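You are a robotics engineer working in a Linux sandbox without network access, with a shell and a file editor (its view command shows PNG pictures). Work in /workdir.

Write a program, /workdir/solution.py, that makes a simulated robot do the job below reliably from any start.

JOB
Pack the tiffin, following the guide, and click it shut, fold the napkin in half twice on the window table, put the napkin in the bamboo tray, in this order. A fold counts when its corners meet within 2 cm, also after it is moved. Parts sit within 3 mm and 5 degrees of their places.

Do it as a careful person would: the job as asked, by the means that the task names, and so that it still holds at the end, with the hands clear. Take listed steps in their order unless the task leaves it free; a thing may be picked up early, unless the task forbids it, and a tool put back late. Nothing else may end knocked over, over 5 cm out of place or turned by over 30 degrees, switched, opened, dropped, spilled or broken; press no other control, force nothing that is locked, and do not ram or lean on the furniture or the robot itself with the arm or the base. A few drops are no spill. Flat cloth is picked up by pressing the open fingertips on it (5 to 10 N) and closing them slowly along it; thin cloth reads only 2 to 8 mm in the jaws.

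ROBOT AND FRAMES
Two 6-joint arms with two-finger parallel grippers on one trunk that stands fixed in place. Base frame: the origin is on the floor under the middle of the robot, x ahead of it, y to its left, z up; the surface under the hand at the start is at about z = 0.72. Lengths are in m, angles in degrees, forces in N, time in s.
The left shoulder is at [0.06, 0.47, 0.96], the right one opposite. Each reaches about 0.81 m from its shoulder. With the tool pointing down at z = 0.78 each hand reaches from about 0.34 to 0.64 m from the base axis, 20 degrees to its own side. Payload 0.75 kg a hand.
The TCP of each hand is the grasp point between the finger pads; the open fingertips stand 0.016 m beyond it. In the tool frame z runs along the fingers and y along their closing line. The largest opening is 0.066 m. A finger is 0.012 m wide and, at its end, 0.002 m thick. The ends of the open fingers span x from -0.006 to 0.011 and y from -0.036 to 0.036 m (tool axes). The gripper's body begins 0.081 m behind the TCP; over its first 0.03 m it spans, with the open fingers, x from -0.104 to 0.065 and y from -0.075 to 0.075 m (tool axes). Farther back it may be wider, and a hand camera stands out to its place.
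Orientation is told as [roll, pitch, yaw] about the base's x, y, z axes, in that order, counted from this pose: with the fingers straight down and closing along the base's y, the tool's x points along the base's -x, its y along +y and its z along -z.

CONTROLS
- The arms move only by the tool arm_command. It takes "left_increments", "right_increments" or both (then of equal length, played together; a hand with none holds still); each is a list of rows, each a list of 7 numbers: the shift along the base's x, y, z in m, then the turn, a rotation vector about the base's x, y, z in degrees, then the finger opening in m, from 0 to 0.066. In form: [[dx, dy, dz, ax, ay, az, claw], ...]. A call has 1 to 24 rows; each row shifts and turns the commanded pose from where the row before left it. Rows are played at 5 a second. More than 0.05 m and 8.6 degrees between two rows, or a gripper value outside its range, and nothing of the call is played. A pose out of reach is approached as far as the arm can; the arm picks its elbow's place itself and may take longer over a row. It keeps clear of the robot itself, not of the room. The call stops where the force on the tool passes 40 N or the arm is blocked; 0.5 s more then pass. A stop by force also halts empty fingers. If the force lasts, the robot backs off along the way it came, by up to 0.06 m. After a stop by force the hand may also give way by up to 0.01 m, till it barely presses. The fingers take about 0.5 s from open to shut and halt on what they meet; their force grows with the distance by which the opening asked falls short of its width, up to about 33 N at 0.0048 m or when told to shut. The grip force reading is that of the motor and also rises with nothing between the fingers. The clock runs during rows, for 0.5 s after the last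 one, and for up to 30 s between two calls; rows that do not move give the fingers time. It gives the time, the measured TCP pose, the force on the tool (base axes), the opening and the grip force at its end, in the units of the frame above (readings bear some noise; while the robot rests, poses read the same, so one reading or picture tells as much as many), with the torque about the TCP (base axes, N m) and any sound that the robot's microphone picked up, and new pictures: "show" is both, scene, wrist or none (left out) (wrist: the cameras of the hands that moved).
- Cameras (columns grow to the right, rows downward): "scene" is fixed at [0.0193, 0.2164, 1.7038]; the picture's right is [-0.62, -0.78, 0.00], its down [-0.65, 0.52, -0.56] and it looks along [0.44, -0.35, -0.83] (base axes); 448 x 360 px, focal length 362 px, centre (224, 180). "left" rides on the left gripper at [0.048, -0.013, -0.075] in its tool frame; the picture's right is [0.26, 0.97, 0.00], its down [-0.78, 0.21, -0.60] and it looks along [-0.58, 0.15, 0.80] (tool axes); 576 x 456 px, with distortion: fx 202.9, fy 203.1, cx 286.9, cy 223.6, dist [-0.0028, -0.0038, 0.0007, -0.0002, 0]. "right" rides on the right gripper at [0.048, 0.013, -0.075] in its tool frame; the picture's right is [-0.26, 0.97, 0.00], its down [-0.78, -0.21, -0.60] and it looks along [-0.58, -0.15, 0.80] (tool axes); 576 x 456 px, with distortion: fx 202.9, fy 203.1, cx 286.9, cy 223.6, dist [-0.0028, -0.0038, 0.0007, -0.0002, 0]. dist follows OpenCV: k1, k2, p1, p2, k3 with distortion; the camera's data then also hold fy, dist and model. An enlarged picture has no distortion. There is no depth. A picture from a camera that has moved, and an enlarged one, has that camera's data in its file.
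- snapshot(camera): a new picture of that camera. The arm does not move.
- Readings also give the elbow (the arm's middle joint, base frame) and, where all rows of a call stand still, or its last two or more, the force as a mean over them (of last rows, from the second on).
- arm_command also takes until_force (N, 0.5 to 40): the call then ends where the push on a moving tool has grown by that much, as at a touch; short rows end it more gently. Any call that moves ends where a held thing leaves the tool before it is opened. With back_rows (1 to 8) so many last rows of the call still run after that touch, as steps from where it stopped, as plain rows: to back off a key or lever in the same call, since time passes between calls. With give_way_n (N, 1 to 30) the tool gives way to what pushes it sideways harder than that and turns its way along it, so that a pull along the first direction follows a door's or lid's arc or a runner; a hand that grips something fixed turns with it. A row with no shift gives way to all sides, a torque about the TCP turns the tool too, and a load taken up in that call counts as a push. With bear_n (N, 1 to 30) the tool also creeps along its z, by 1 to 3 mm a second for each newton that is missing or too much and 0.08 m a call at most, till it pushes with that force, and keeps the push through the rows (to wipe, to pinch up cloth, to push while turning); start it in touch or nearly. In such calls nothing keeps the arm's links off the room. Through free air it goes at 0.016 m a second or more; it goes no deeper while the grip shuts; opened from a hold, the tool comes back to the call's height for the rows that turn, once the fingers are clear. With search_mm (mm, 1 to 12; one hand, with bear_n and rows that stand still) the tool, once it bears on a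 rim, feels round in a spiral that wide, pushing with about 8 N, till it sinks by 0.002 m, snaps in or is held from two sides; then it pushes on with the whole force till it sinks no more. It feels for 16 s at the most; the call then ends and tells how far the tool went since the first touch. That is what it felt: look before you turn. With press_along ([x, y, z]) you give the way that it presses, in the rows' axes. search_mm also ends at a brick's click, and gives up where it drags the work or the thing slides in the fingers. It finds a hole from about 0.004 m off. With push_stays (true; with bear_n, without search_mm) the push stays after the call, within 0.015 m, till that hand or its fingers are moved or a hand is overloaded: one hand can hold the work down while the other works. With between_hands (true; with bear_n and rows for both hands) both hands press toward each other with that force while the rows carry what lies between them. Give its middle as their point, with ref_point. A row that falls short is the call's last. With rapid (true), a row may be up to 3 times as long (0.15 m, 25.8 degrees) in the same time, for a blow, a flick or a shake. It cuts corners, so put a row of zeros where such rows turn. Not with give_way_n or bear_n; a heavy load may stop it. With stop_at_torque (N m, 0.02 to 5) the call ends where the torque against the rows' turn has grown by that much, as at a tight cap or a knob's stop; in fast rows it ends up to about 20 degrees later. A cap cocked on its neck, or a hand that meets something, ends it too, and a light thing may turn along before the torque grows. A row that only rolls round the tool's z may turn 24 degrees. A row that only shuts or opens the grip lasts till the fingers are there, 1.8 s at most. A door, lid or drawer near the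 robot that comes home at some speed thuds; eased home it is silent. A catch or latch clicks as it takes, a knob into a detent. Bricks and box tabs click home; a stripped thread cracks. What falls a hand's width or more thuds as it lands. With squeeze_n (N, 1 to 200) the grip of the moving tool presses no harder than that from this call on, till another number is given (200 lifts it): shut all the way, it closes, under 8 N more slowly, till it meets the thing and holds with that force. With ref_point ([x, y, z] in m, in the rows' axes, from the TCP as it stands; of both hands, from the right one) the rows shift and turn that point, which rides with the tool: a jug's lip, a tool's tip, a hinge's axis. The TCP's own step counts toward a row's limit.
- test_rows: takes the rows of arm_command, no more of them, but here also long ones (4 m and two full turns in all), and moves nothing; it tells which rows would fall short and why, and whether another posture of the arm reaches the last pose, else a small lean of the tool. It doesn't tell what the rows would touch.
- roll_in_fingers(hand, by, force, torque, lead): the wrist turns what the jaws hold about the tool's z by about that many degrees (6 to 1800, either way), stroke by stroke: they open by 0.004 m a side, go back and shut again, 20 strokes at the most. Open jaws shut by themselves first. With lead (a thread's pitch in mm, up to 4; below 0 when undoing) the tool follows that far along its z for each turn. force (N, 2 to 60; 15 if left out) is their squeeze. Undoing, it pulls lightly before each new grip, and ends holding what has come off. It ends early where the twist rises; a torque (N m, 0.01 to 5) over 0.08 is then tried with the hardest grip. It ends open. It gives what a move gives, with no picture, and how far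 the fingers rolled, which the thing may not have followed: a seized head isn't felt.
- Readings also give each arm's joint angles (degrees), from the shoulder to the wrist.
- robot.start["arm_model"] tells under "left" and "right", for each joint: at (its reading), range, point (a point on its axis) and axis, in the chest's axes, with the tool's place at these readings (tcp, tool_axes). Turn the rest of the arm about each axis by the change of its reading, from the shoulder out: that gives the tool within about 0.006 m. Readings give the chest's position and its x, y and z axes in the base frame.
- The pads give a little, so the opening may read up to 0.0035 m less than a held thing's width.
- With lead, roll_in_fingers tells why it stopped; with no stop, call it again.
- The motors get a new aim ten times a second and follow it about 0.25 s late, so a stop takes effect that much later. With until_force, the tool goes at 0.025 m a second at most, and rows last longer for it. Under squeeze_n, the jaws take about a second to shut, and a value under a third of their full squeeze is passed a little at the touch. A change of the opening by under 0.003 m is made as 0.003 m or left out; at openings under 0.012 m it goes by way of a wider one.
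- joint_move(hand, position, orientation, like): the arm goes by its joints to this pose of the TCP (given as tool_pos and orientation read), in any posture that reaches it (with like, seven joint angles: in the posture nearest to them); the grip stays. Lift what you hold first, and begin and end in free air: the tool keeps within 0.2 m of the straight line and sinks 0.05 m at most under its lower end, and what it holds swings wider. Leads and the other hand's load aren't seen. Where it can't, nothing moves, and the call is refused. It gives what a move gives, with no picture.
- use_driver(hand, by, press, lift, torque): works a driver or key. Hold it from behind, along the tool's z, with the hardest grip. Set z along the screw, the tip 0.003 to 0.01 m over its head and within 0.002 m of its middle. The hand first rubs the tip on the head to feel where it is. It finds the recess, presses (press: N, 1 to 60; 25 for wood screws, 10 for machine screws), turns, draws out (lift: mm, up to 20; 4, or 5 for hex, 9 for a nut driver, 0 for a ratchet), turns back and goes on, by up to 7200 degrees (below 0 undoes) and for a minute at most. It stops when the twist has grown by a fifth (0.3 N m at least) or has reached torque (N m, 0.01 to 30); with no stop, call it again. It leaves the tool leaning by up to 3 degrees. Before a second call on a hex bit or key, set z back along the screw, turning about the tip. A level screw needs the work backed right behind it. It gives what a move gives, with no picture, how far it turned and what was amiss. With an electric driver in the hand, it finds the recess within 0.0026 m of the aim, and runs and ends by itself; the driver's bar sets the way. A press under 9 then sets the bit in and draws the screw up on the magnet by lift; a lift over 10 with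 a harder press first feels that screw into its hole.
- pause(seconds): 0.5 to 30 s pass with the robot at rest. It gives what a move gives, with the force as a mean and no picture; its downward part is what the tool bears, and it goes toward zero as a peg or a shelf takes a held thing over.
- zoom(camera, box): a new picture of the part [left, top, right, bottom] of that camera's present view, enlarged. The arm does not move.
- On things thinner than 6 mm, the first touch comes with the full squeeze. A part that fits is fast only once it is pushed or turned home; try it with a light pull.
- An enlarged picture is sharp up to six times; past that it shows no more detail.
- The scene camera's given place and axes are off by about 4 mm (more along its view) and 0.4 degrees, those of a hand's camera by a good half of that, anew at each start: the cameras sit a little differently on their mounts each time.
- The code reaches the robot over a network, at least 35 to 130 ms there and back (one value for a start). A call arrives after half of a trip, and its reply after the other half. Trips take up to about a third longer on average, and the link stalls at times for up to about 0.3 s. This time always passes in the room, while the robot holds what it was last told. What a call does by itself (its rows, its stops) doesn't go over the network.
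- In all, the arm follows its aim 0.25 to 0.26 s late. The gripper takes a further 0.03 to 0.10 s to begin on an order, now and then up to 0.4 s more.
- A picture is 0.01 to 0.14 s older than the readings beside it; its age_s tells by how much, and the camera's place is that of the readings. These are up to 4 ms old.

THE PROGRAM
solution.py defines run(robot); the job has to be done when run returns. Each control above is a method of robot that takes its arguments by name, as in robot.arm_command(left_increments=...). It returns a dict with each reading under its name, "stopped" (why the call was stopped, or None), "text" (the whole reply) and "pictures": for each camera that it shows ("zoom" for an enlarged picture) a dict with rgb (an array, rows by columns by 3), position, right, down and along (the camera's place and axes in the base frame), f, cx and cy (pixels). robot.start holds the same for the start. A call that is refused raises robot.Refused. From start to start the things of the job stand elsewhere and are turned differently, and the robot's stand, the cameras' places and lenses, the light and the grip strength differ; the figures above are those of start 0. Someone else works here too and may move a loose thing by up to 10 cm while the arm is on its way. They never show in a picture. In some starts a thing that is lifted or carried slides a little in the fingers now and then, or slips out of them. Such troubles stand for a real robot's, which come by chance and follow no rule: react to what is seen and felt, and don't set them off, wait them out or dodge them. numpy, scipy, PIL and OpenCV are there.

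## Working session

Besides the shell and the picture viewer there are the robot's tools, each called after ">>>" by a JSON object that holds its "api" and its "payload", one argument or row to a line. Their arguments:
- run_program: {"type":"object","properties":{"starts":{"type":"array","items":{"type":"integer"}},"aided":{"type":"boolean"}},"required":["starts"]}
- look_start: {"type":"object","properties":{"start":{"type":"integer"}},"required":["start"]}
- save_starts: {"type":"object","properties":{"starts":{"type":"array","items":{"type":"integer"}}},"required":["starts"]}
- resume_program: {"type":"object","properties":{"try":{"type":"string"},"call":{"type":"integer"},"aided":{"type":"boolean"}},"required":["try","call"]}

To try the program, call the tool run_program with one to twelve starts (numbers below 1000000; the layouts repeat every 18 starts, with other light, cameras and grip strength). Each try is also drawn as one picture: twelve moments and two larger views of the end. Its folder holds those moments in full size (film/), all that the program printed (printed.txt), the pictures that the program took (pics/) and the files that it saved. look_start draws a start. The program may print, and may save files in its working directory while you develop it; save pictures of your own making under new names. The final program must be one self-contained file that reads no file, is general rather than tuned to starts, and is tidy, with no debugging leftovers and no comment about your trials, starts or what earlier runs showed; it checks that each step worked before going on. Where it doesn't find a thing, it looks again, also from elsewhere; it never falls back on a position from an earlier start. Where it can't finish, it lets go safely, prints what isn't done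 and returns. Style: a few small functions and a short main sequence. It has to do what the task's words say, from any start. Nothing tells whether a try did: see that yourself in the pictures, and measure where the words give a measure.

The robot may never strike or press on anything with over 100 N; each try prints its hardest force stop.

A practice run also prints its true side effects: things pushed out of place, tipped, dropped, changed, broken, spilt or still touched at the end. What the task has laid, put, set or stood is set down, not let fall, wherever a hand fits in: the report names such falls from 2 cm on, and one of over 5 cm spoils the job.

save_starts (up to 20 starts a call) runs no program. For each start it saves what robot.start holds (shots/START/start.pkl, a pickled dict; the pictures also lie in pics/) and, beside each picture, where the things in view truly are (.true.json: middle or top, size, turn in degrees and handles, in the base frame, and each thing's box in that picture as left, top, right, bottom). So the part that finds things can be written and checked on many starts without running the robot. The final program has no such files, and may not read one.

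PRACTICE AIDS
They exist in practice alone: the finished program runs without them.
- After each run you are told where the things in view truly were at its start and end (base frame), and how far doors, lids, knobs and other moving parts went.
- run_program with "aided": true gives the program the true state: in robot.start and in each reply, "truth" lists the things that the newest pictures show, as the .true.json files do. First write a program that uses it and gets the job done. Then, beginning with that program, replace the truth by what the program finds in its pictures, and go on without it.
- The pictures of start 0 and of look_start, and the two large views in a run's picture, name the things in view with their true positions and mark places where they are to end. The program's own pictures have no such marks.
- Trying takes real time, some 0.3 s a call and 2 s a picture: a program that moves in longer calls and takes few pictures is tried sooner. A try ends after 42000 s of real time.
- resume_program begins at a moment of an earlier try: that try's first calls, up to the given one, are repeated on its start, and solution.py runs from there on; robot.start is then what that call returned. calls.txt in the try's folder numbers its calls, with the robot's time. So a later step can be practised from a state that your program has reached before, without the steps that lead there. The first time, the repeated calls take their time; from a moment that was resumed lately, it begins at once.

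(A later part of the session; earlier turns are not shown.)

```bash
cd /workdir; ls; wc -l src/*; cat final.sh; cat src/70_napkin.py
```

```text
T0.pkl
__pycache__
a.png
a.py
an1.py
an10.py
an11.py
an12.py
an13.py
an14.py
an15.py
an16.py
an17.py
an18.py
an19.py
an2.py
an20.py
an21.py
an22.py
an23.py
an24.py
an25.py
an26.py
an27.py
an28.py
an29.py
an3.py
an30.py
an31.py
an32.py
an33.py
an34.py
an35.py
an36.py
an37.py
an38.py
an39.py
an4.py
an40.py
an41.py
an42.py
an43.py
an44.py
an45.py
an46.py
an47.py
an48.py
an49.py
an5.py
an50.py
an51.py
an52.py
an53.py
an54.py
an55.py
an56.py
an57.py
an58.py
an59.py
an6.py
an60.py
an7.py
an8.py
an9.py
build.sh
callof.py
cm.py
data
dbg.py
det.py
dev.py
dry.py
f1
f2
feas.py
final.sh
fit0.pkl
fit0.py
from.txt
head0.py
k.txt
kin.py
lib.py
lp.py
lv.py
mont.py
off.py
old
pics
plot.py
ridges.pkl
runs
sheet.py
shots
sk.py
solution.py
src
st.txt
start0
sv.py
t.py
t1.py
t10.py
t11.py
t12.py
t13.py
t14.py
t15.py
t16.py
t17.py
t18.py
t19.py
t2.py
t20.py
t21.py
t22.py
t23.py
t24.py
t25.py
t26.py
t27.py
t28.py
t29.py
t3.py
t30.py
t31.py
t32.py
t33.py
t34.py
t35.py
t36.py
t37.py
t38.py
t39.py
t4.py
t40.py
t41.py
t42.py
t43.py
t44.py
t45.py
t46.py
t47.py
t48.py
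t49.py
t5.py
t51.py
t52.py
t53.py
t54.py
t55.py
t56.py
t57.py
t58.py
t59.py
t6.py
t60.py
t61.py
t62.py
t63.py
t7.py
t70.py
t71.py
t72.py
t73.py
t8.py
t9.py
t_c.py
t_collect.py
t_common.py
t_h.py
t_nap.py
t_naph.py
t_tif.py
tdry.py
v
var.txt
vc.py
vw.py
   83 src/10_head.py
  196 src/20_arm.py
  132 src/30_view.py
  118 src/40_calib.py
  222 src/50_things.py
   78 src/55_survey.py
  378 src/60_tiffin.py
  616 src/70_napkin.py
   22 src/90_main.py
 1845 total
#!/bin/bash
cd /workdir; cat src/[1-9]*.py | grep -v '^ *DEBUG(' > solution.py; python3 -m py_compile solution.py; python3 -m pyflakes solution.py 2>/dev/null; grep -c DEBUG solution.py; wc -l solution.py


# ---------------------------------------------------------------- the napkin

NAPKIN, CHECKS = 0.26, 0.028                   # its side, and the period of its pattern
TABLE_EDGE = 0.22                              # from the board's middle to the table's near edge
PRESS = dict(bear_n=9, press_along=[0, 0, -1])
LIGHT_PRESS = dict(PRESS, bear_n=4)

# The first fold: the opening for the pinch, where the crease is laid, from which way, and the path (way, height, lean).
RIDGE, FIRST_END, FIRST_WAY = 0.035, np.array([0.372, 0.018, TABLE_Z]), np.radians(-160)
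BRUSH = ((-0.185, 0.145, 0.25), (-0.18, 0.13, 0.25), (-0.1, 0.105, 0.25), (-0.06, 0.085, 0.25), (-0.02, 0.055, 0.2), (0, 0.014, 0.15))

# The second fold: its way, the hands' leans from each other, and the path that lifts the hem (backward, height, lean).
SECOND_WAY, APART = np.radians(-60), (-0.33, 0.56)
LIFT = ((0, 0.04, 0.1), (0.045, 0.1, 0.4), (0.083, 0.156, 0.7), (0.115, 0.125, 0.7), (0.107, 0.1, 0.6), (0.08, 0.07, 0.25))
STUB, INSET, SPAN = 0.021, 0.013, 0.067        # the left fingertips: from the hem, from the open edge, from the right ones
DESCENT = ((0, 0.07, 0.25, 0.24), (0.013, 0.038, 0.31, 0.24), (0.017, 0.007, 0.36, 0.14))   # inward, height, lean, lag

# The path that draws the napkin into the tray (from its middle, height, lean).
INTO_TRAY = ((-0.16, 0.18, 0), (-0.15, 0.127, 0), (-0.1, 0.087, 0.1), (-0.06, 0.057, 0.2), (-0.02, 0.037, 0.3),
             (0.025, 0.012, 0.4), (0.04, 0.009, 0.7))

# The rectangle round the napkin. Once folded, its axes point away from the open corner, the first one near these bearings.
Box = namedtuple("Box", "middle sides angle axes")
BEARINGS = (0.0, FIRST_WAY, np.radians(148))


class Cloth:
    """Where some views show the napkin, on a plan round a point."""

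    def __init__(self, views, centre, half=0.16, z=TABLE_Z + 0.002):
        self.plan = Plan(centre[:2], half, 0.001)
        votes = sum(self.vote(view, z) for view in views)
        mask = cv2.morphologyEx(np.uint8(votes > 0), cv2.MORPH_OPEN, disc(2))
        _, patches, sizes, _ = cv2.connectedComponentsWithStats(cv2.morphologyEx(mask, cv2.MORPH_CLOSE, disc(4)))
        self.mask = (patches > 0) & (sizes[patches, cv2.CC_STAT_AREA] > 1000)
        self.points = self.plan.xy[self.mask]
        if not len(self.points):
            raise Mishap("the napkin is not in sight")
        rim = self.mask & (cv2.dilate(np.uint8((votes < 0) & ~self.mask), disc(1)) > 0)
        slope = np.stack(np.gradient(cv2.GaussianBlur(np.float32(self.mask), (0, 0), 3)), -1)
        self.rim, self.outward = self.plan.xy[rim], -unit(slope[rim] + 1e-9)

    def vote(self, view, z):
        """Above 0 for cloth (red checks, and what is not as yellow as wood beside them), below 0 for none."""
        rgb, seen = self.plan.lay(view, view.rgb, z)
        red, green, blue = np.moveaxis(rgb, 2, 0)
        total = rgb.sum(2) + 20
        seen = (seen > 0.5) & (total > 0.3 * np.percentile(total, 95))
        yellow = (green - blue) / total
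        checks = cv2.erode(np.uint8(seen & ((red - 2 * green + blue) / total > 0.1)), disc(2))
        if checks.sum() < 50:
            return -1.0 * seen
        near = cv2.dilate(checks, disc(26)) > 0
        pale = np.median(yellow[seen & (cv2.morphologyEx(checks, cv2.MORPH_CLOSE, disc(14)) > 0)])
        wood = np.float32(seen & (yellow > pale + 0.025))
        around = cv2.blur(yellow * wood, (61, 61)) / (cv2.blur(wood, (61, 61)) + 1e-6)
        cloth = near & (yellow < pale + np.maximum(0.025, 0.5 * (around - pale)))
        return seen * np.where(cloth | (checks > 0), 1.0, -0.9)

    def recentre(self, box):
        """A box's middle, moved so that its sides lie on the edges in sight."""
        middle = box.middle
        for axis, half in zip(box.axes, box.sides / 2):
            facing, along = self.outward @ axis[:2], (self.rim - middle[:2]) @ axis[:2]
            shifts = [np.median(along[sign * facing > 0.9]) - sign * half for sign in (1, -1) if (sign * facing > 0.9).sum() > 25]
            if shifts:                                                # where the checks fade in the glare, an edge is false
                middle = middle + axis * (np.mean(shifts) if np.ptp(shifts) < 0.015 else min(shifts, key=abs))
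        return middle

    def box(self, near):
        """The rectangle that fits it, with its first axis near a bearing."""
        angle = near + wrap(np.angle(((self.outward @ [1, 1j]) ** 4).sum()) / 4 - near, np.pi / 2)
        axes = turn(angle * UP).T[:2]
        along = self.points @ axes[:, :2].T
        low, high = np.percentile(along, [5, 95], axis=0)
        return Box(at((low + high) / 2 @ axes, TABLE_Z), (high - low) / 0.9, angle, axes)


def redness(view, point, ahead, steps, across):
    """How red the table looks, and whether it is seen, on a grid of steps ahead of a point and across."""
    grid = at(point, TABLE_Z + 0.001) + steps[:, None, None] * ahead + across[:, None] * np.cross(UP, ahead)
    pixels = view.project(grid)
    rgb = sample(view.rgb, pixels)
    return rgb @ [1, -2, 1] / (rgb.sum(2) + 20), sample(view.free, pixels) > 0.5


def stripes(view, point, ahead, span):
    """How far a point lies past the beginning of a red stripe, judged from the checks within a span of it."""
    steps, across = np.arange(-span, span, 0.001), np.arange(-0.03, 0.03, 0.001)
    red, seen = redness(view, point, ahead, steps, across)
    phases = 2 * np.pi / CHECKS * np.stack(np.meshgrid(steps, across, indexing="ij"), -1)[seen]
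    waves = np.linalg.lstsq(np.c_[np.sin(phases), np.cos(phases), np.ones(len(phases))], red[seen], rcond=None)[0]
    return np.arctan2(waves[2], waves[0]) * CHECKS / (2 * np.pi)


def hem(view, point, outward):
    """How far outward of a point the checks end."""
    steps, across = np.arange(-0.045, 0.045, 0.001), np.arange(-0.021, 0.021, 0.001)
    red, seen = redness(view, point, outward, steps, across)
    red, count = np.minimum(red, 0.12), seen.sum(1, keepdims=True) + 1e-6
    pattern = (np.abs(red - (red * seen).sum(1, keepdims=True) / count) * seen / count).sum(1)
    clear = count[:, 0] > 26
    last = np.cumsum(clear * np.clip(pattern - 0.018, -0.005, 0.008)).argmax()
    if not 5 < last < len(steps) - 4 or not clear[last - 2:last + 4].all():
        raise Mishap("the napkin's edge is not in sight")
    return steps[last]


def weave(view, point, way):
    """The bearing, near a guess, along which the checks run round a point."""
    steps, ways = np.arange(-0.036, 0.0361, 0.002), way + np.radians(np.arange(-20, 20.1, 0.5))
    red, seen = redness(view, point, heading(0), steps, steps)
    places, red = np.stack(np.meshgrid(steps, steps, indexing="ij"), -1)[seen], np.minimum(red[seen], 0.12)
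    strength = sum(np.abs((red - red.mean()) @ np.exp(2j * np.pi / CHECKS * places @ [np.cos(ways + a), np.sin(ways + a)])) for a in (0, np.pi / 2))
    return ways[strength.argmax()]


def find_corner(view, corner, way, end):
    """An open corner near a guess, at the far (1) or near (-1) end of the doubled napkin; and the way that this lies."""
    for _ in range(2):
        way = weave(view, corner - 0.04 * (end * heading(way) + heading(way + np.pi / 2)), way)
        outwards = end * heading(way), heading(way + np.pi / 2)
        for outward, other in (outwards, outwards[::-1]):
            corner = corner + outward * hem(view, corner - 0.026 * other, outward)
    return corner, way


@cache
def table_edge(arm):
    """A point of the table's free left edge, and its bearing: a line that two views show at the same place."""
    plan, slants, arm.opening = Plan((0.45, 0.32), (0.12, 0.08), 0.001), np.radians(np.arange(-4, 4.1, 0.5)), OPEN
    for x in (0.38, 0.43):
        scores = []
        for y, z in ((0.2, 0.93), (0.28, 0.9)):
            arm.move(*arm.reaching(np.array([x, y, z]), hand_pose(0)))
            view = look(arm)
            layers, seen = plan.lay(view, view.layers, TABLE_Z)
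            step = np.minimum(np.linalg.norm(np.gradient(layers, axis=1), axis=2), 0.1) * cv2.erode(seen, disc(2))
            i, j = np.indices(step.shape)
            scores.append([map_coordinates(step, [i, j + slant * (i - len(i) // 2)], order=1).mean(0) for slant in slants])
        score = np.min(scores, 0)
        k, j = np.unravel_index(score.argmax(), score.shape)
        DEBUG("table", plan.xy[len(i) // 2, j], slants[k], score.max() / np.median(score))
        if score.max() > 4 * np.median(score):
            return at(plan.xy[len(i) // 2, j], TABLE_Z), slants[k]
    raise Trouble("the table's edge is not to be found")


def folds(box):
    """How often the napkin is folded, by its size; None if it lies in no such shape."""
    for count, sides in enumerate(((1, 1), (0.5, 1), (0.5, 0.5))):
        if np.abs(box.sides - NAPKIN * np.array(sides)).max() < 0.03:
            return count


def survey(arm, guess):
    """The napkin's box from two views of one hand, taken over it; and the first view."""
    arm.opening = OPEN
    for elsewhere in ([0.4, -0.05], [0.4, 0.2], [0.55, 0.1], [0.3, 0.05], [0.45, 0.1]):
        views = []
        for yaw in (0.0, -np.pi / 2):
            spot = arm.shoulder + limited(at(guess - 0.03 * heading(yaw) - arm.shoulder, 0), 0.56)
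            arm.move(*arm.reaching(at(spot, TABLE_Z + 0.22), hand_pose(yaw)))
            views.append(look(arm))
        centre, guess = guess, at(elsewhere, TABLE_Z)
        with suppress(Mishap):
            cloth = Cloth(views, centre, 0.33)
            box = cloth.box(BEARINGS[folds(cloth.box(FIRST_WAY)) or 0])
            DEBUG("survey", box)
            if gap(box.middle, centre) < 0.08:
                return box, views[0]
            guess = box.middle
    raise Trouble("the napkin is not to be found")


def hover(poses, box, red):
    """Bring the hands over their poses, and correct these by the edges and the stripes seen from there."""
    for arm, (pos, rot) in poses.items():
        arm.move(*arm.reaching(pos + rot @ TIP + 0.18 * UP, rot))
    settle({arm: arm.reaching(pos + rot @ TIP + 0.09 * UP, rot) for arm, (pos, rot) in poses.items()}, 0.01)
    better = {}
    for arm, (pos, rot) in poses.items():
        view = look(arm)
        shift = Cloth([view], arm.tip, 0.19).recentre(box) - box.middle
        DEBUG("hover", {arm: shift})
        if np.linalg.norm(shift) > 0.025:
            raise Mishap("the napkin has moved")
        better[arm] = pos + shift - red * stripes(view, pos + shift + rot @ TIP, red, 0.042), rot
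    return better


def lift_off(arms, height):
    """Take the push off pressing hands and raise them straight up."""
    goals = {arm: arm.pos + height * UP for arm in arms}
    play({arm: [[*0.004 * unit(at(arm.pos - arm.shoulder, 0)) + 0.012 * UP, 0, 0, 0, arm.opening]] for arm in arms})
    for _ in range(16):
        if low := [arm for arm in arms if arm.pos[2] < goals[arm][2] - 0.0015]:
            play({arm: [[*at(0.5 * (goals[arm] - arm.pos), max(0.003, height / 2)), 0, 0, 0, arm.opening]] for arm in low})


def rock(slopes, push):
    """Turn pressed hands about their fingertips till the lines between these have such slopes; give the slopes and heights."""
    rows = {}
    for arm, slope in slopes.items():
        spin = (slope - arm.rot[2, 1]) * np.cross(arm.rot[:, 1], UP)
        rows[arm] = [[*np.cross(arm.rot @ TIP, spin), *np.degrees(spin), arm.opening]] + [[0] * 6 + [arm.opening]] * 2
    play(rows, **push)
    return np.array([(arm.rot[2, 1], arm.tip[2]) for arm in slopes]).T


def even_out(arms, push, tilt):
    """Rock pressed hands to feel where they stand lowest, on both fingertips, and leave them so or tilted from there."""
    (up, first), (down, second) = [rock(dict.fromkeys(arms, slope), push) for slope in (0.055, -0.055)]
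    level = np.clip((up + down) / 2 - (first - second) / [arm.opening + 0.004 for arm in arms], -0.04, 0.04) + tilt
    for _ in range(3):
        if np.abs(rock(dict(zip(arms, level)), push)[0] - level).max() < 0.005:
            break
    DEBUG("level", arms, level)


def press_on(poses, push=PRESS, tilt=0.0):
    """Set the open fingertips on the cloth at these poses and, unless tilt is None, level them."""
    creep = {arm: 0.004 * unit(at(pos - arm.shoulder, 0)) for arm, (pos, _) in poses.items()}
    for height in (0.03, 0.014):
        settle({arm: (pos - creep[arm] + height * UP, rot) for arm, (pos, rot) in poses.items()}, height / 8)
    play({arm: [[*-creep[arm] / 9, 0, 0, 0, arm.opening]] * 9 for arm in poses}, **push)
    if tilt is not None:
        even_out(poses, push, tilt)


def press_astride(poses, red):
    """Press the fingertips on, evenly on both sides of a middle line where a red stripe begins."""
    for tolerance in (0.003, 0.0035, 0.004, CHECKS):
        press_on(poses)
        misses = {arm: stripes(look(arm), arm.tip, red, 0.042) for arm in poses}
        DEBUG("pressed", misses)
        poses = {arm: (pos - 0.7 * misses[arm] * red, rot) for arm, (pos, rot) in poses.items() if abs(misses[arm]) > tolerance}
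        if not poses:
            return
        lift_off(poses, 0.016)


def stroke(openings):
    """Move each hand's pressed fingertips through its openings."""
    play({arm: [[0] * 6 + [width] for width in widths] for arm, widths in openings.items()}, **PRESS)
< truncated lines 441-499 >
... * away(arm.rot), arm.rot) for way, rise in ((0.02, 0.02), (0.025, 0.08))]
           for arm in arms}, 0.01)


def slide_napkin(arm, pose, shift, spin=0.0):
    """Press the open fingertips on the napkin, and draw and turn it on the table."""
    arm.opening, (pos, rot) = OPEN, pose
    arm.move(pos + 0.07 * UP, rot)
    press_on({arm: pose}, LIGHT_PRESS if spin else PRESS)
    DEBUG("see", "on")
    for _ in range(4):
        rest, twist = at(pos + shift - arm.pos, 0), spin - turn_between(rot, arm.rot)[2]
        count = round(max(np.linalg.norm(rest) / 0.008, abs(twist) / 0.07))
        if count:
            play({arm: [[*rest / count, 0, 0, np.degrees(twist) / count, OPEN]] * count}, **LIGHT_PRESS)
    lift_off([arm], 0.016)
    arm.move(arm.pos + 0.06 * UP)


def line_ends(left, right, box):
    """The hands' poses at both ends of the middle line that runs across the table; None if these are out of easy reach."""
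    poses = {}
    for arm, yaw in ((left, box.angle - np.pi / 2), (right, box.angle + np.pi / 2)):
        poses[arm] = pos, rot = arm.reaching(box.middle - heading(yaw) * (box.sides[1] / 2 - 0.017), hand_pose(yaw, 0.21, yaw), yaw)
        if pos[0] < 0.29 or rot[2, 2] > -0.85 or any(arm.posture(pos + rise * UP, rot, 0.08) is None for rise in (0, 0.1)):
            return None
    return poses


def first_fold(left, right, box, red):
    """Pinch both ends of the middle line, let the halves hang together, and draw them toward the robot."""
    poses, left.opening, right.opening = line_ends(left, right, box), RIDGE, RIDGE
    aims = hover(poses, box, red)
    for _ in range(3):
        press_astride(aims, red)
        pinch_layer(aims)
        aims = {arm: aim for arm, aim in aims.items() if not good_ridge(arm, red)}
        if not aims:
            return drape(poses, box.angle + np.pi, FIRST_END, FIRST_WAY)
        stroke(dict.fromkeys(aims, np.arange(0.012, 0.05, 0.006)))
        lift_off(aims, 0.016)
        for arm in aims:
            arm.grip(RIDGE)
    raise Mishap("the napkin is not in the fingers")


def beside(corner, way, ahead, inward):
    """A point of the doubled napkin: ahead of an open corner along the way that it lies, and inward from its open edge."""
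    return at(corner + ahead * heading(way) - inward * heading(way + np.pi / 2), TABLE_Z)


def overhang(arm, box, near, length):
    """Slide the napkin till its left end stands out so far past the table's edge; give its open corner and its way."""
    edge, slant = table_edge(arm)
    out, way = heading(slant + np.pi / 2), slant - np.radians(87)
    goal = edge + (max(near + 0.15, 0.41) - edge[0]) * heading(slant) + length * out
    corner, lies = box.middle - box.sides / 2 @ box.axes, wrap(box.angle + np.pi / 2)
    for slack in (-0.002, 0.005, 0.007):
        spot = beside(corner, lies, 0.045, 0.055)
        shift = beside(goal, way, 0.045, 0.055) - spot
        slide_napkin(arm, tip_pose(spot, hand_pose(lies + np.pi)), shift + slack * np.sign(shift @ out) * out, way - lies)
        arm.move(*tip_pose(goal + 0.075 * UP, hand_pose(slant)))
        corner, lies = find_corner(look(arm), goal, way, -1)
        DEBUG("slid", corner - goal)
        if -0.003 < (corner - goal) @ out < 0.008:
            return corner, way
    raise Mishap("the napkin does not slide to the table's edge")


def pinch_faces(arm, spot, way):
    """Take all layers that overhang the table by their faces, with the fingertips at spot, and stand the hand up over the table."""
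    def pose(ahead, height, lean=1.45):
        return tip_pose(spot + ahead * heading(way) + height * UP, hand_pose(way + np.pi / 2, lean, way))

    arm.opening = 0.06
    arm.move(*pose(-0.06, 0.07))
    arm.move(*pose(-0.05, 0), within=0.002)
    for ahead in (0, -0.004, -0.008):
        arm.move(*pose(ahead, 0.001), step=0.008, within=0.0015)
        arm.grip(0.012, 6, squeeze_n=200)
        arm.grip(0.0)
        arm.grip(0.0)
        DEBUG("face", arm)
        if 0.0005 < arm.width < 0.01:                                 # what is thicker is the table
            return sweep({arm: [pose(ahead + 0.015 * share, 0.005, 1.45 - 1.15 * share) for share in (0, 0.5, 1)]}, 0.01)
        arm.grip(OPEN, 3)
    arm.move(*pose(-0.05, 0))
    raise Mishap("the napkin's corner is not in the fingers")


def draw_back(left, right, corner, way, goal):
    """Press on the far end and draw the napkin back on to the table, the held corner following."""
    right.opening = 0.04
    pos, rot = right.reaching(beside(corner, way, 0.23, 0.075), hand_pose(way + np.radians(150)))
    right.move(*right.reaching(pos + 0.12 * UP, rot))
    press_on({right: (pos, rot)}, LIGHT_PRESS)
    ends = {right: (beside(goal, SECOND_WAY, 0.23, 0.075), hand_pose(np.pi / 2, 0.1, np.pi / 2)),
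            left: (beside(goal, SECOND_WAY, STUB, INSET), hand_pose(SECOND_WAY + np.pi / 2, 0.25, SECOND_WAY))}
    starts = {arm: (arm.tip, arm.rot) for arm in ends}
    for share in (0.25, 0.5, 0.75, 1, 1):
        rows = {}
        for arm, (tip, rot) in starts.items():
            pos, rot = tip_pose(tip + share * (ends[arm][0] - tip), turn(share * turn_between(rot, ends[arm][1])) @ rot)
            rows[arm] = [[*at(pos - arm.pos, 0) / 6, *np.degrees(turn_between(arm.rot, rot)) / 6, arm.opening]] * 6
        play(rows, **LIGHT_PRESS)
    lift_off([right], 0.016)
    lift_off([left], 0.006)
    right.move(*right.reaching(right.tip + 0.07 * UP, right.rot))


def pinch_edge(arm, rot, edge, inward, depth):
    """Stand an edge up in the jaws: one fingertip holds the cloth this deep inside while the other scoops; tell whether it is held."""
    arm.opening = 0.034
    press_on({arm: tip_pose(edge + (depth - arm.opening / 2) * inward, rot)}, tilt=0.025 * rot[:, 1] @ inward)
    widths = [*np.arange(0.03, 0.0105, -0.004), 0, 0]
    play({arm: [[*0.0025 * inward, 0, 0, 0, width] for width in widths] + [[0] * 7] * 2}, **PRESS)
    arm.opening = 0.0
    lift_off([arm], 0.01)
    DEBUG("raised", arm)
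    return 0.0005 < arm.width < 0.003 or arm.width > 0.006            # between these, the edge has doubled over


def pinch_hem(arm, rot, spot, way):
    """Pinch the hem near this point, found by sight."""
    ahead = heading(way)
    for depth in (0.025, 0.029, 0.037):
        arm.opening = OPEN
        arm.move(*arm.reaching(spot + 0.035 * ahead + 0.06 * UP, rot))
        shift = hem(look(arm), beside(spot, way, 0, -0.014), -ahead)
        DEBUG("end", shift)
        if pinch_edge(arm, rot, spot - shift * ahead, ahead, depth):
            return
        arm.grip(0.03, 3)
        arm.move(arm.pos + 0.03 * UP)
    raise Mishap("the napkin's hem is not in the fingers")


def stretching(arm, tip, rot):
    """This pose, or the nearest one that an outstretched arm reaches: leant as far as the table allows, or else higher."""
    for point in tip + np.arange(0, 0.06, 0.004)[:, None] * UP:
        for lean in np.arange(0, 0.14 + 3 * (point[2] - TABLE_Z), 0.04):
            pose = tip_pose(point, leaning(lean, bearing(tip - arm.shoulder)) @ rot)
            q = arm.posture(*pose, margin=0.06)
            if q is not None and q[2] > 0.7 - lean:
                return pose
    return tip_pose(tip, rot)


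def hem_poses(left, right, tip, way, lean, lag=0.0):
    """Both hands' poses on the taut hem, the left fingertips at tip: leant apart, and backward as far as the reach allows.

    The right hand's pinch takes up more cloth. It stays behind by the angle `lag`, which keeps the open side taut.
    """
    rots = [leaning(-lean, way) @ hand_pose(way + np.pi / 2, side, way + np.pi / 2) for side in APART]
    return {left: left.reaching(tip, rots[0], way),
            right: stretching(right, tip - (SPAN + 0.01) * heading(way - lag + np.pi / 2) + 0.002 * UP, rots[1])}


def lay_over(left, right, way):
    """Lift the held hem, which draws the far end nearer, and lay it on that end; give that corner and the way."""
    start, back, way = left.tip, -heading(way - 0.15), way - 0.08
    poses = [hem_poses(left, right, at(start + length * back, TABLE_Z + height), way, lean) for length, height, lean in LIFT]
    sweep({arm: [both[arm] for both in poses] for arm in (left, right)}, 0.015)
    for inward, height, lean, lag in DESCENT:
        view = look(left)
        points = Cloth([view], left.tip + 0.08 * heading(way), 0.1).points
        far = at(points[(points @ heading(way + np.pi / 4)[:2]).argmax()], TABLE_Z)
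        way = weave(view, beside(far, way, -0.04, 0.04), way) if height > 0.01 else way
        DEBUG("far", far, way)
        spot = beside(far, way, -0.01 - height, inward)               # on this slope the flap neither pleats nor drags
        settle(hem_poses(left, right, spot + height * UP, way, lean, lag), 0.002 + height / 20)
    DEBUG("set", left, way)
    return far, way


def slip_out(arm, way, length=0.038):
    """Open a little and withdraw so far forward, so that the standing hem falls that way."""
    for arm.opening, share, rise in ((0.008, 0.18, 0.006), (0.02, 0.42, 0.01), (0.02, 0.4, 0.012)):
        sweep({arm: [arm.reaching(arm.tip + share * length * heading(way) + rise * UP, arm.rot, way)]}, 0.005)
    arm.move(arm.pos + 0.03 * UP, step=0.01)


def second_fold(left, right, box, near):
    """Take the doubled napkin's left end in both hands and lay it on the other end; give its middle."""
    corner, way = overhang(left, box, near, STUB + 0.004)
    pinch_faces(left, beside(corner, way, STUB, INSET), way)
    draw_back(left, right, corner, way, beside(np.array([max(near + 0.02, 0.295), 0.108, 0]), SECOND_WAY, 0, -NAPKIN / 2))
    way, corner = SECOND_WAY, beside(left.tip, SECOND_WAY, -STUB, -INSET)
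    DEBUG("back", corner, way)
    rots = [hand_pose(way + np.pi / 2, side, way + np.pi / 2) for side in APART]
    left.move(*tip_pose(at(left.tip, TABLE_Z + 0.01), rots[0]), step=0.01)
    pinch_hem(right, rots[1], beside(corner, way, 0, INSET + SPAN), way)
    far, way = lay_over(left, right, way)
    slip_out(right, way, 0.022)
    slip_out(left, way)
    DEBUG("up", left, way)
    right.move(*right.reaching(right.tip + 0.03 * UP + 0.08 * heading(way - 0.5), right.rot))
    DEBUG("folded", far, way)
    return beside(far, way, -NAPKIN / 4, NAPKIN / 4)


def hand_over(left, right):
    """Lift the napkin by the held corner and pass it to the right hand, which takes all four layers beside the left."""
    start, steps = left.tip, ([0, -0.01, 0.04], [-0.02, -0.05, 0.12], [-0.02, -0.08, 0.21])
    sweep({left: [left.reaching(start + step, left.rot) for step in steps]}, 0.015)
    left.move(*tip_pose(np.array([0.4, 0.0, 0.94]), hand_pose(-np.pi / 2, 0.75, -np.pi / 2)), step=0.02, within=0.004)
    (inward, _, down), rot = left.rot.T, left.rot @ turn([0, np.pi / 2, 0])
    right.opening = OPEN
    right.move(*tip_pose(left.tip + 0.013 * down - 0.08 * inward, rot), within=0.003)
    DEBUG("see", "before", right)
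    for depth, least in ((0, 0.0024), (0.01, 0.0005)):
        right.move(*tip_pose(left.tip + (0.013 + depth / 3) * down + depth * inward, rot), step=0.01, within=0.0015)
        right.grip(0.0, 6, squeeze_n=200)
        DEBUG("passed", right)
        if right.width > least:
            left.grip(0.014, 2)
            left.move(left.pos - 0.06 * down, step=0.01)
            return park(left)
        right.grip(0.04, 2)
    raise Mishap("the napkin is not in the right hand")


def put_napkin(bench, tray):
    """Draw the hanging napkin over the tray's right rim, lay it flat inside and let go."""
    arm = bench.arm

    def pose(along, height, lean):
        return tip_pose(at(tray.pos + along * heading(way) + 0.022 * heading(way + np.pi / 2), TRAY_FLOOR + height), hand_pose(way - np.pi / 2, -lean, way))

    way = np.pi / 2
    for _ in range(3):
        place = tray.pos
        arm.move(*pose(0, 0.19, 0), step=0.02)
        if bench.confirm(tray, look(arm)) and gap(place, tray.pos) < 0.03:
            break
    DEBUG("entry", tray)
    way = wrap(tray.yaw, np.pi / 2) + np.pi / 2
    sweep({arm: [pose(*place) for place in INTO_TRAY]}, 0.012)
    settle({arm: pose(*INTO_TRAY[-1])}, 0.003)
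    DEBUG("laid", way)
    slip_out(arm, way)
    arm.move(arm.pos + 0.07 * UP)
    DEBUG("stowed", way)


def start_over(left, right, mishap):
    print(f"napkin: {mishap}; trying again")
    DEBUG("mishap", mishap)
    retire(right)
    retire(left)


def fold_napkin(left, right, near):
    """Fold the napkin twice, going by how it is seen to lie; give its box."""
    box, view = survey(left, np.array([near + 0.2, 0.1, TABLE_Z]))
    for _ in range(8):
        guess = box.middle
        if folds(box) is None:
            raise Trouble("the napkin is crumpled")
        if folds(box) == 2:
            return box
        try:
            if folds(box) == 1:
                guess = second_fold(left, right, box, near)
            elif line_ends(left, right, box):
                first_fold(left, right, box, box.axes[0] * np.sign(CHECKS / 4 - abs(stripes(view, box.middle, box.axes[0], 0.1))))
                guess = FIRST_END - 0.06 * heading(FIRST_WAY)
            else:
                guess = np.array([max(0.39, near + 0.16), 0.08, TABLE_Z])
                shift = guess - box.middle
                slide_napkin(left, left.reaching(box.middle + 0.07 * unit(shift), hand_pose(wrap(bearing(shift), np.pi))), shift)
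        except Mishap as mishap:
            start_over(left, right, mishap)
        park(right)
        box, view = survey(left, guess)
    raise Trouble("the napkin does not let itself be folded")


def fetch_napkin(left, right, box, near):
    """Take the folded napkin by its four corners at the table's edge, and pass it to the right hand."""
    for _ in range(3):
        guess = box.middle
        try:
            corner, way = overhang(left, box, near, STUB + 0.009)
            guess = beside(corner, way, NAPKIN / 4, NAPKIN / 4)
            pinch_faces(left, beside(corner, way, STUB + 0.003, 0.027), way)
            return hand_over(left, right)
        except Mishap as mishap:
            start_over(left, right, mishap)
        box, _ = survey(left, guess)
        if folds(box) != 2:
            break
    raise Trouble("the folded napkin cannot be taken")


def stow_napkin(bench):
    """Lay the held napkin in the tray, and see that it lies folded and well inside."""
    arm, (tray,) = bench.arm, bench.all("tray")
    put_napkin(bench, tray)
    for _ in range(3):
        view = look_down(bench, tray.pos, TRAY_FLOOR + 0.17)
        bench.confirm(tray, view)
        box = Cloth([view], tray.pos, 0.11, TRAY_FLOOR + 0.004).box(tray.yaw)
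        shift = at(tray.pos - box.middle, 0)
        DEBUG("in tray", box, shift)
        if folds(box) != 2:
            break
        if np.abs(box.axes @ shift).max() < 0.025:
            return
        slide_napkin(arm, arm.reaching(at(box.middle + 0.03 * unit(shift), TRAY_FLOOR), arm.rot), shift)
    raise Trouble("the napkin does not lie folded in the tray")
```

```bash
cd /workdir; sed -n 215,290p src/70_napkin.py
```

```text
    (up, first), (down, second) = [rock(dict.fromkeys(arms, slope), push) for slope in (0.055, -0.055)]
    level = np.clip((up + down) / 2 - (first - second) / [arm.opening + 0.004 for arm in arms], -0.04, 0.04) + tilt
    for _ in range(3):
        if np.abs(rock(dict(zip(arms, level)), push)[0] - level).max() < 0.005:
            break
    DEBUG("level", arms, level)


def press_on(poses, push=PRESS, tilt=0.0):
    """Set the open fingertips on the cloth at these poses and, unless tilt is None, level them."""
    creep = {arm: 0.004 * unit(at(pos - arm.shoulder, 0)) for arm, (pos, _) in poses.items()}
    for height in (0.03, 0.014):
        settle({arm: (pos - creep[arm] + height * UP, rot) for arm, (pos, rot) in poses.items()}, height / 8)
    play({arm: [[*-creep[arm] / 9, 0, 0, 0, arm.opening]] * 9 for arm in poses}, **push)
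    if tilt is not None:
        even_out(poses, push, tilt)


def press_astride(poses, red):
    """Press the fingertips on, evenly on both sides of a middle line where a red stripe begins."""
    for tolerance in (0.003, 0.0035, 0.004, CHECKS):
        press_on(poses)
        misses = {arm: stripes(look(arm), arm.tip, red, 0.042) for arm in poses}
        DEBUG("pressed", misses)
        poses = {arm: (pos - 0.7 * misses[arm] * red, rot) for arm, (pos, rot) in poses.items() if abs(misses[arm]) > tolerance}
        if not poses:
            return
        lift_off(poses, 0.016)


def stroke(openings):
    """Move each hand's pressed fingertips through its openings."""
    play({arm: [[0] * 6 + [width] for width in widths] for arm, widths in openings.items()}, **PRESS)
    for arm, widths in openings.items():
        arm.opening = widths[-1]


def pinch_layer(arms, thickness=0.004):
    """With the fingertips pressed on, pinch up a single layer."""
    stroke({arm: [*np.arange(arm.opening - 0.004, 0.0105, -0.004), 0, 0, 0] for arm in arms})
    for _ in range(3):
        if halted := [arm for arm in arms if arm.width > thickness]:
            DEBUG("shut", arms, [])
            stroke({arm: (0.026, 0.026, 0, 0, 0) for arm in halted})
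    DEBUG("shut", arms, [])


def good_ridge(arm, red):
    """Whether a pinch has taken up as much cloth as it should."""
    view = look(arm)
    behind, ahead = (wrap(stripes(view, arm.tip + side * 0.04 * red, red, 0.021) - side * 0.056, CHECKS) for side in (-1, 1))
    DEBUG("gathered", arm, behind, ahead, 0)
    return arm.width > 0.0008 and abs(ahead - behind) < 0.007


def carry(holds, ahead, places, step=0.02):
    """Take what the hands hold through places: each a point for its middle, a turn and a backward lean. Give the last poses.

    holds gives each hand's fingertips and orientation for the middle at the origin and no turn. The hands
    lean, also for their reach, about the held crease, which lies across the bearing `ahead`.
    """
    ways = {arm: [] for arm in holds}
    for point, spin, lean in places:
        for arm, (tip, rot) in holds.items():
            tip, toward = point + turn(spin * UP) @ tip, ahead + spin
            rot = leaning(-lean, toward) @ turn(spin * UP) @ rot
            ways[arm].append(arm.reaching(tip, rot, toward + np.pi * (heading(toward) @ (tip - arm.shoulder) < 0)))
    sweep(ways, step)
    return {arm: way[-1] for arm, way in ways.items()}


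def drape(poses, ahead, end, toward):
    """Lift pinched cloth till it hangs, turn its side `ahead` toward a bearing, brush it along and lay it flat up to `end`."""
    start, spin = at(np.mean([arm.tip for arm in poses], 0), TABLE_Z), wrap(toward - ahead)
    holds = {arm: (at(arm.tip - start + 0.002 * unit(at(arm.tip - start, 0)), 0), rot) for arm, (_, rot) in poses.items()}
    (begin, _, lean), *slope = [(end + way * heading(toward) + height * UP, spin, lean) for way, height, lean in BRUSH]
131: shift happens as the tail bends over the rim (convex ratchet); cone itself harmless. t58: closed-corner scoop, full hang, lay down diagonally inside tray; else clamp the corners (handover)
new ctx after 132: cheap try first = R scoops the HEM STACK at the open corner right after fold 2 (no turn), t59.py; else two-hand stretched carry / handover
137 (t59, resume 135_start3/258): hem-stack scoop depth .025 takes only the top pair
138: deeper hem-stack scoop jams. -> HANDOVER: turn +69 (open side to +y), reuse overhang/pinch_corner, hang, R face-pinches hem stack ~50mm from corner, drags over -y rim toward +y, lean .7 (old/70_napkin_J.py = before)
139: 33mm overhang of 4 layers droops -> jam; keep 20
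140: handover itself works; L stub 17 missed the top layer -> overhang 30, wide-open pinch from below
```

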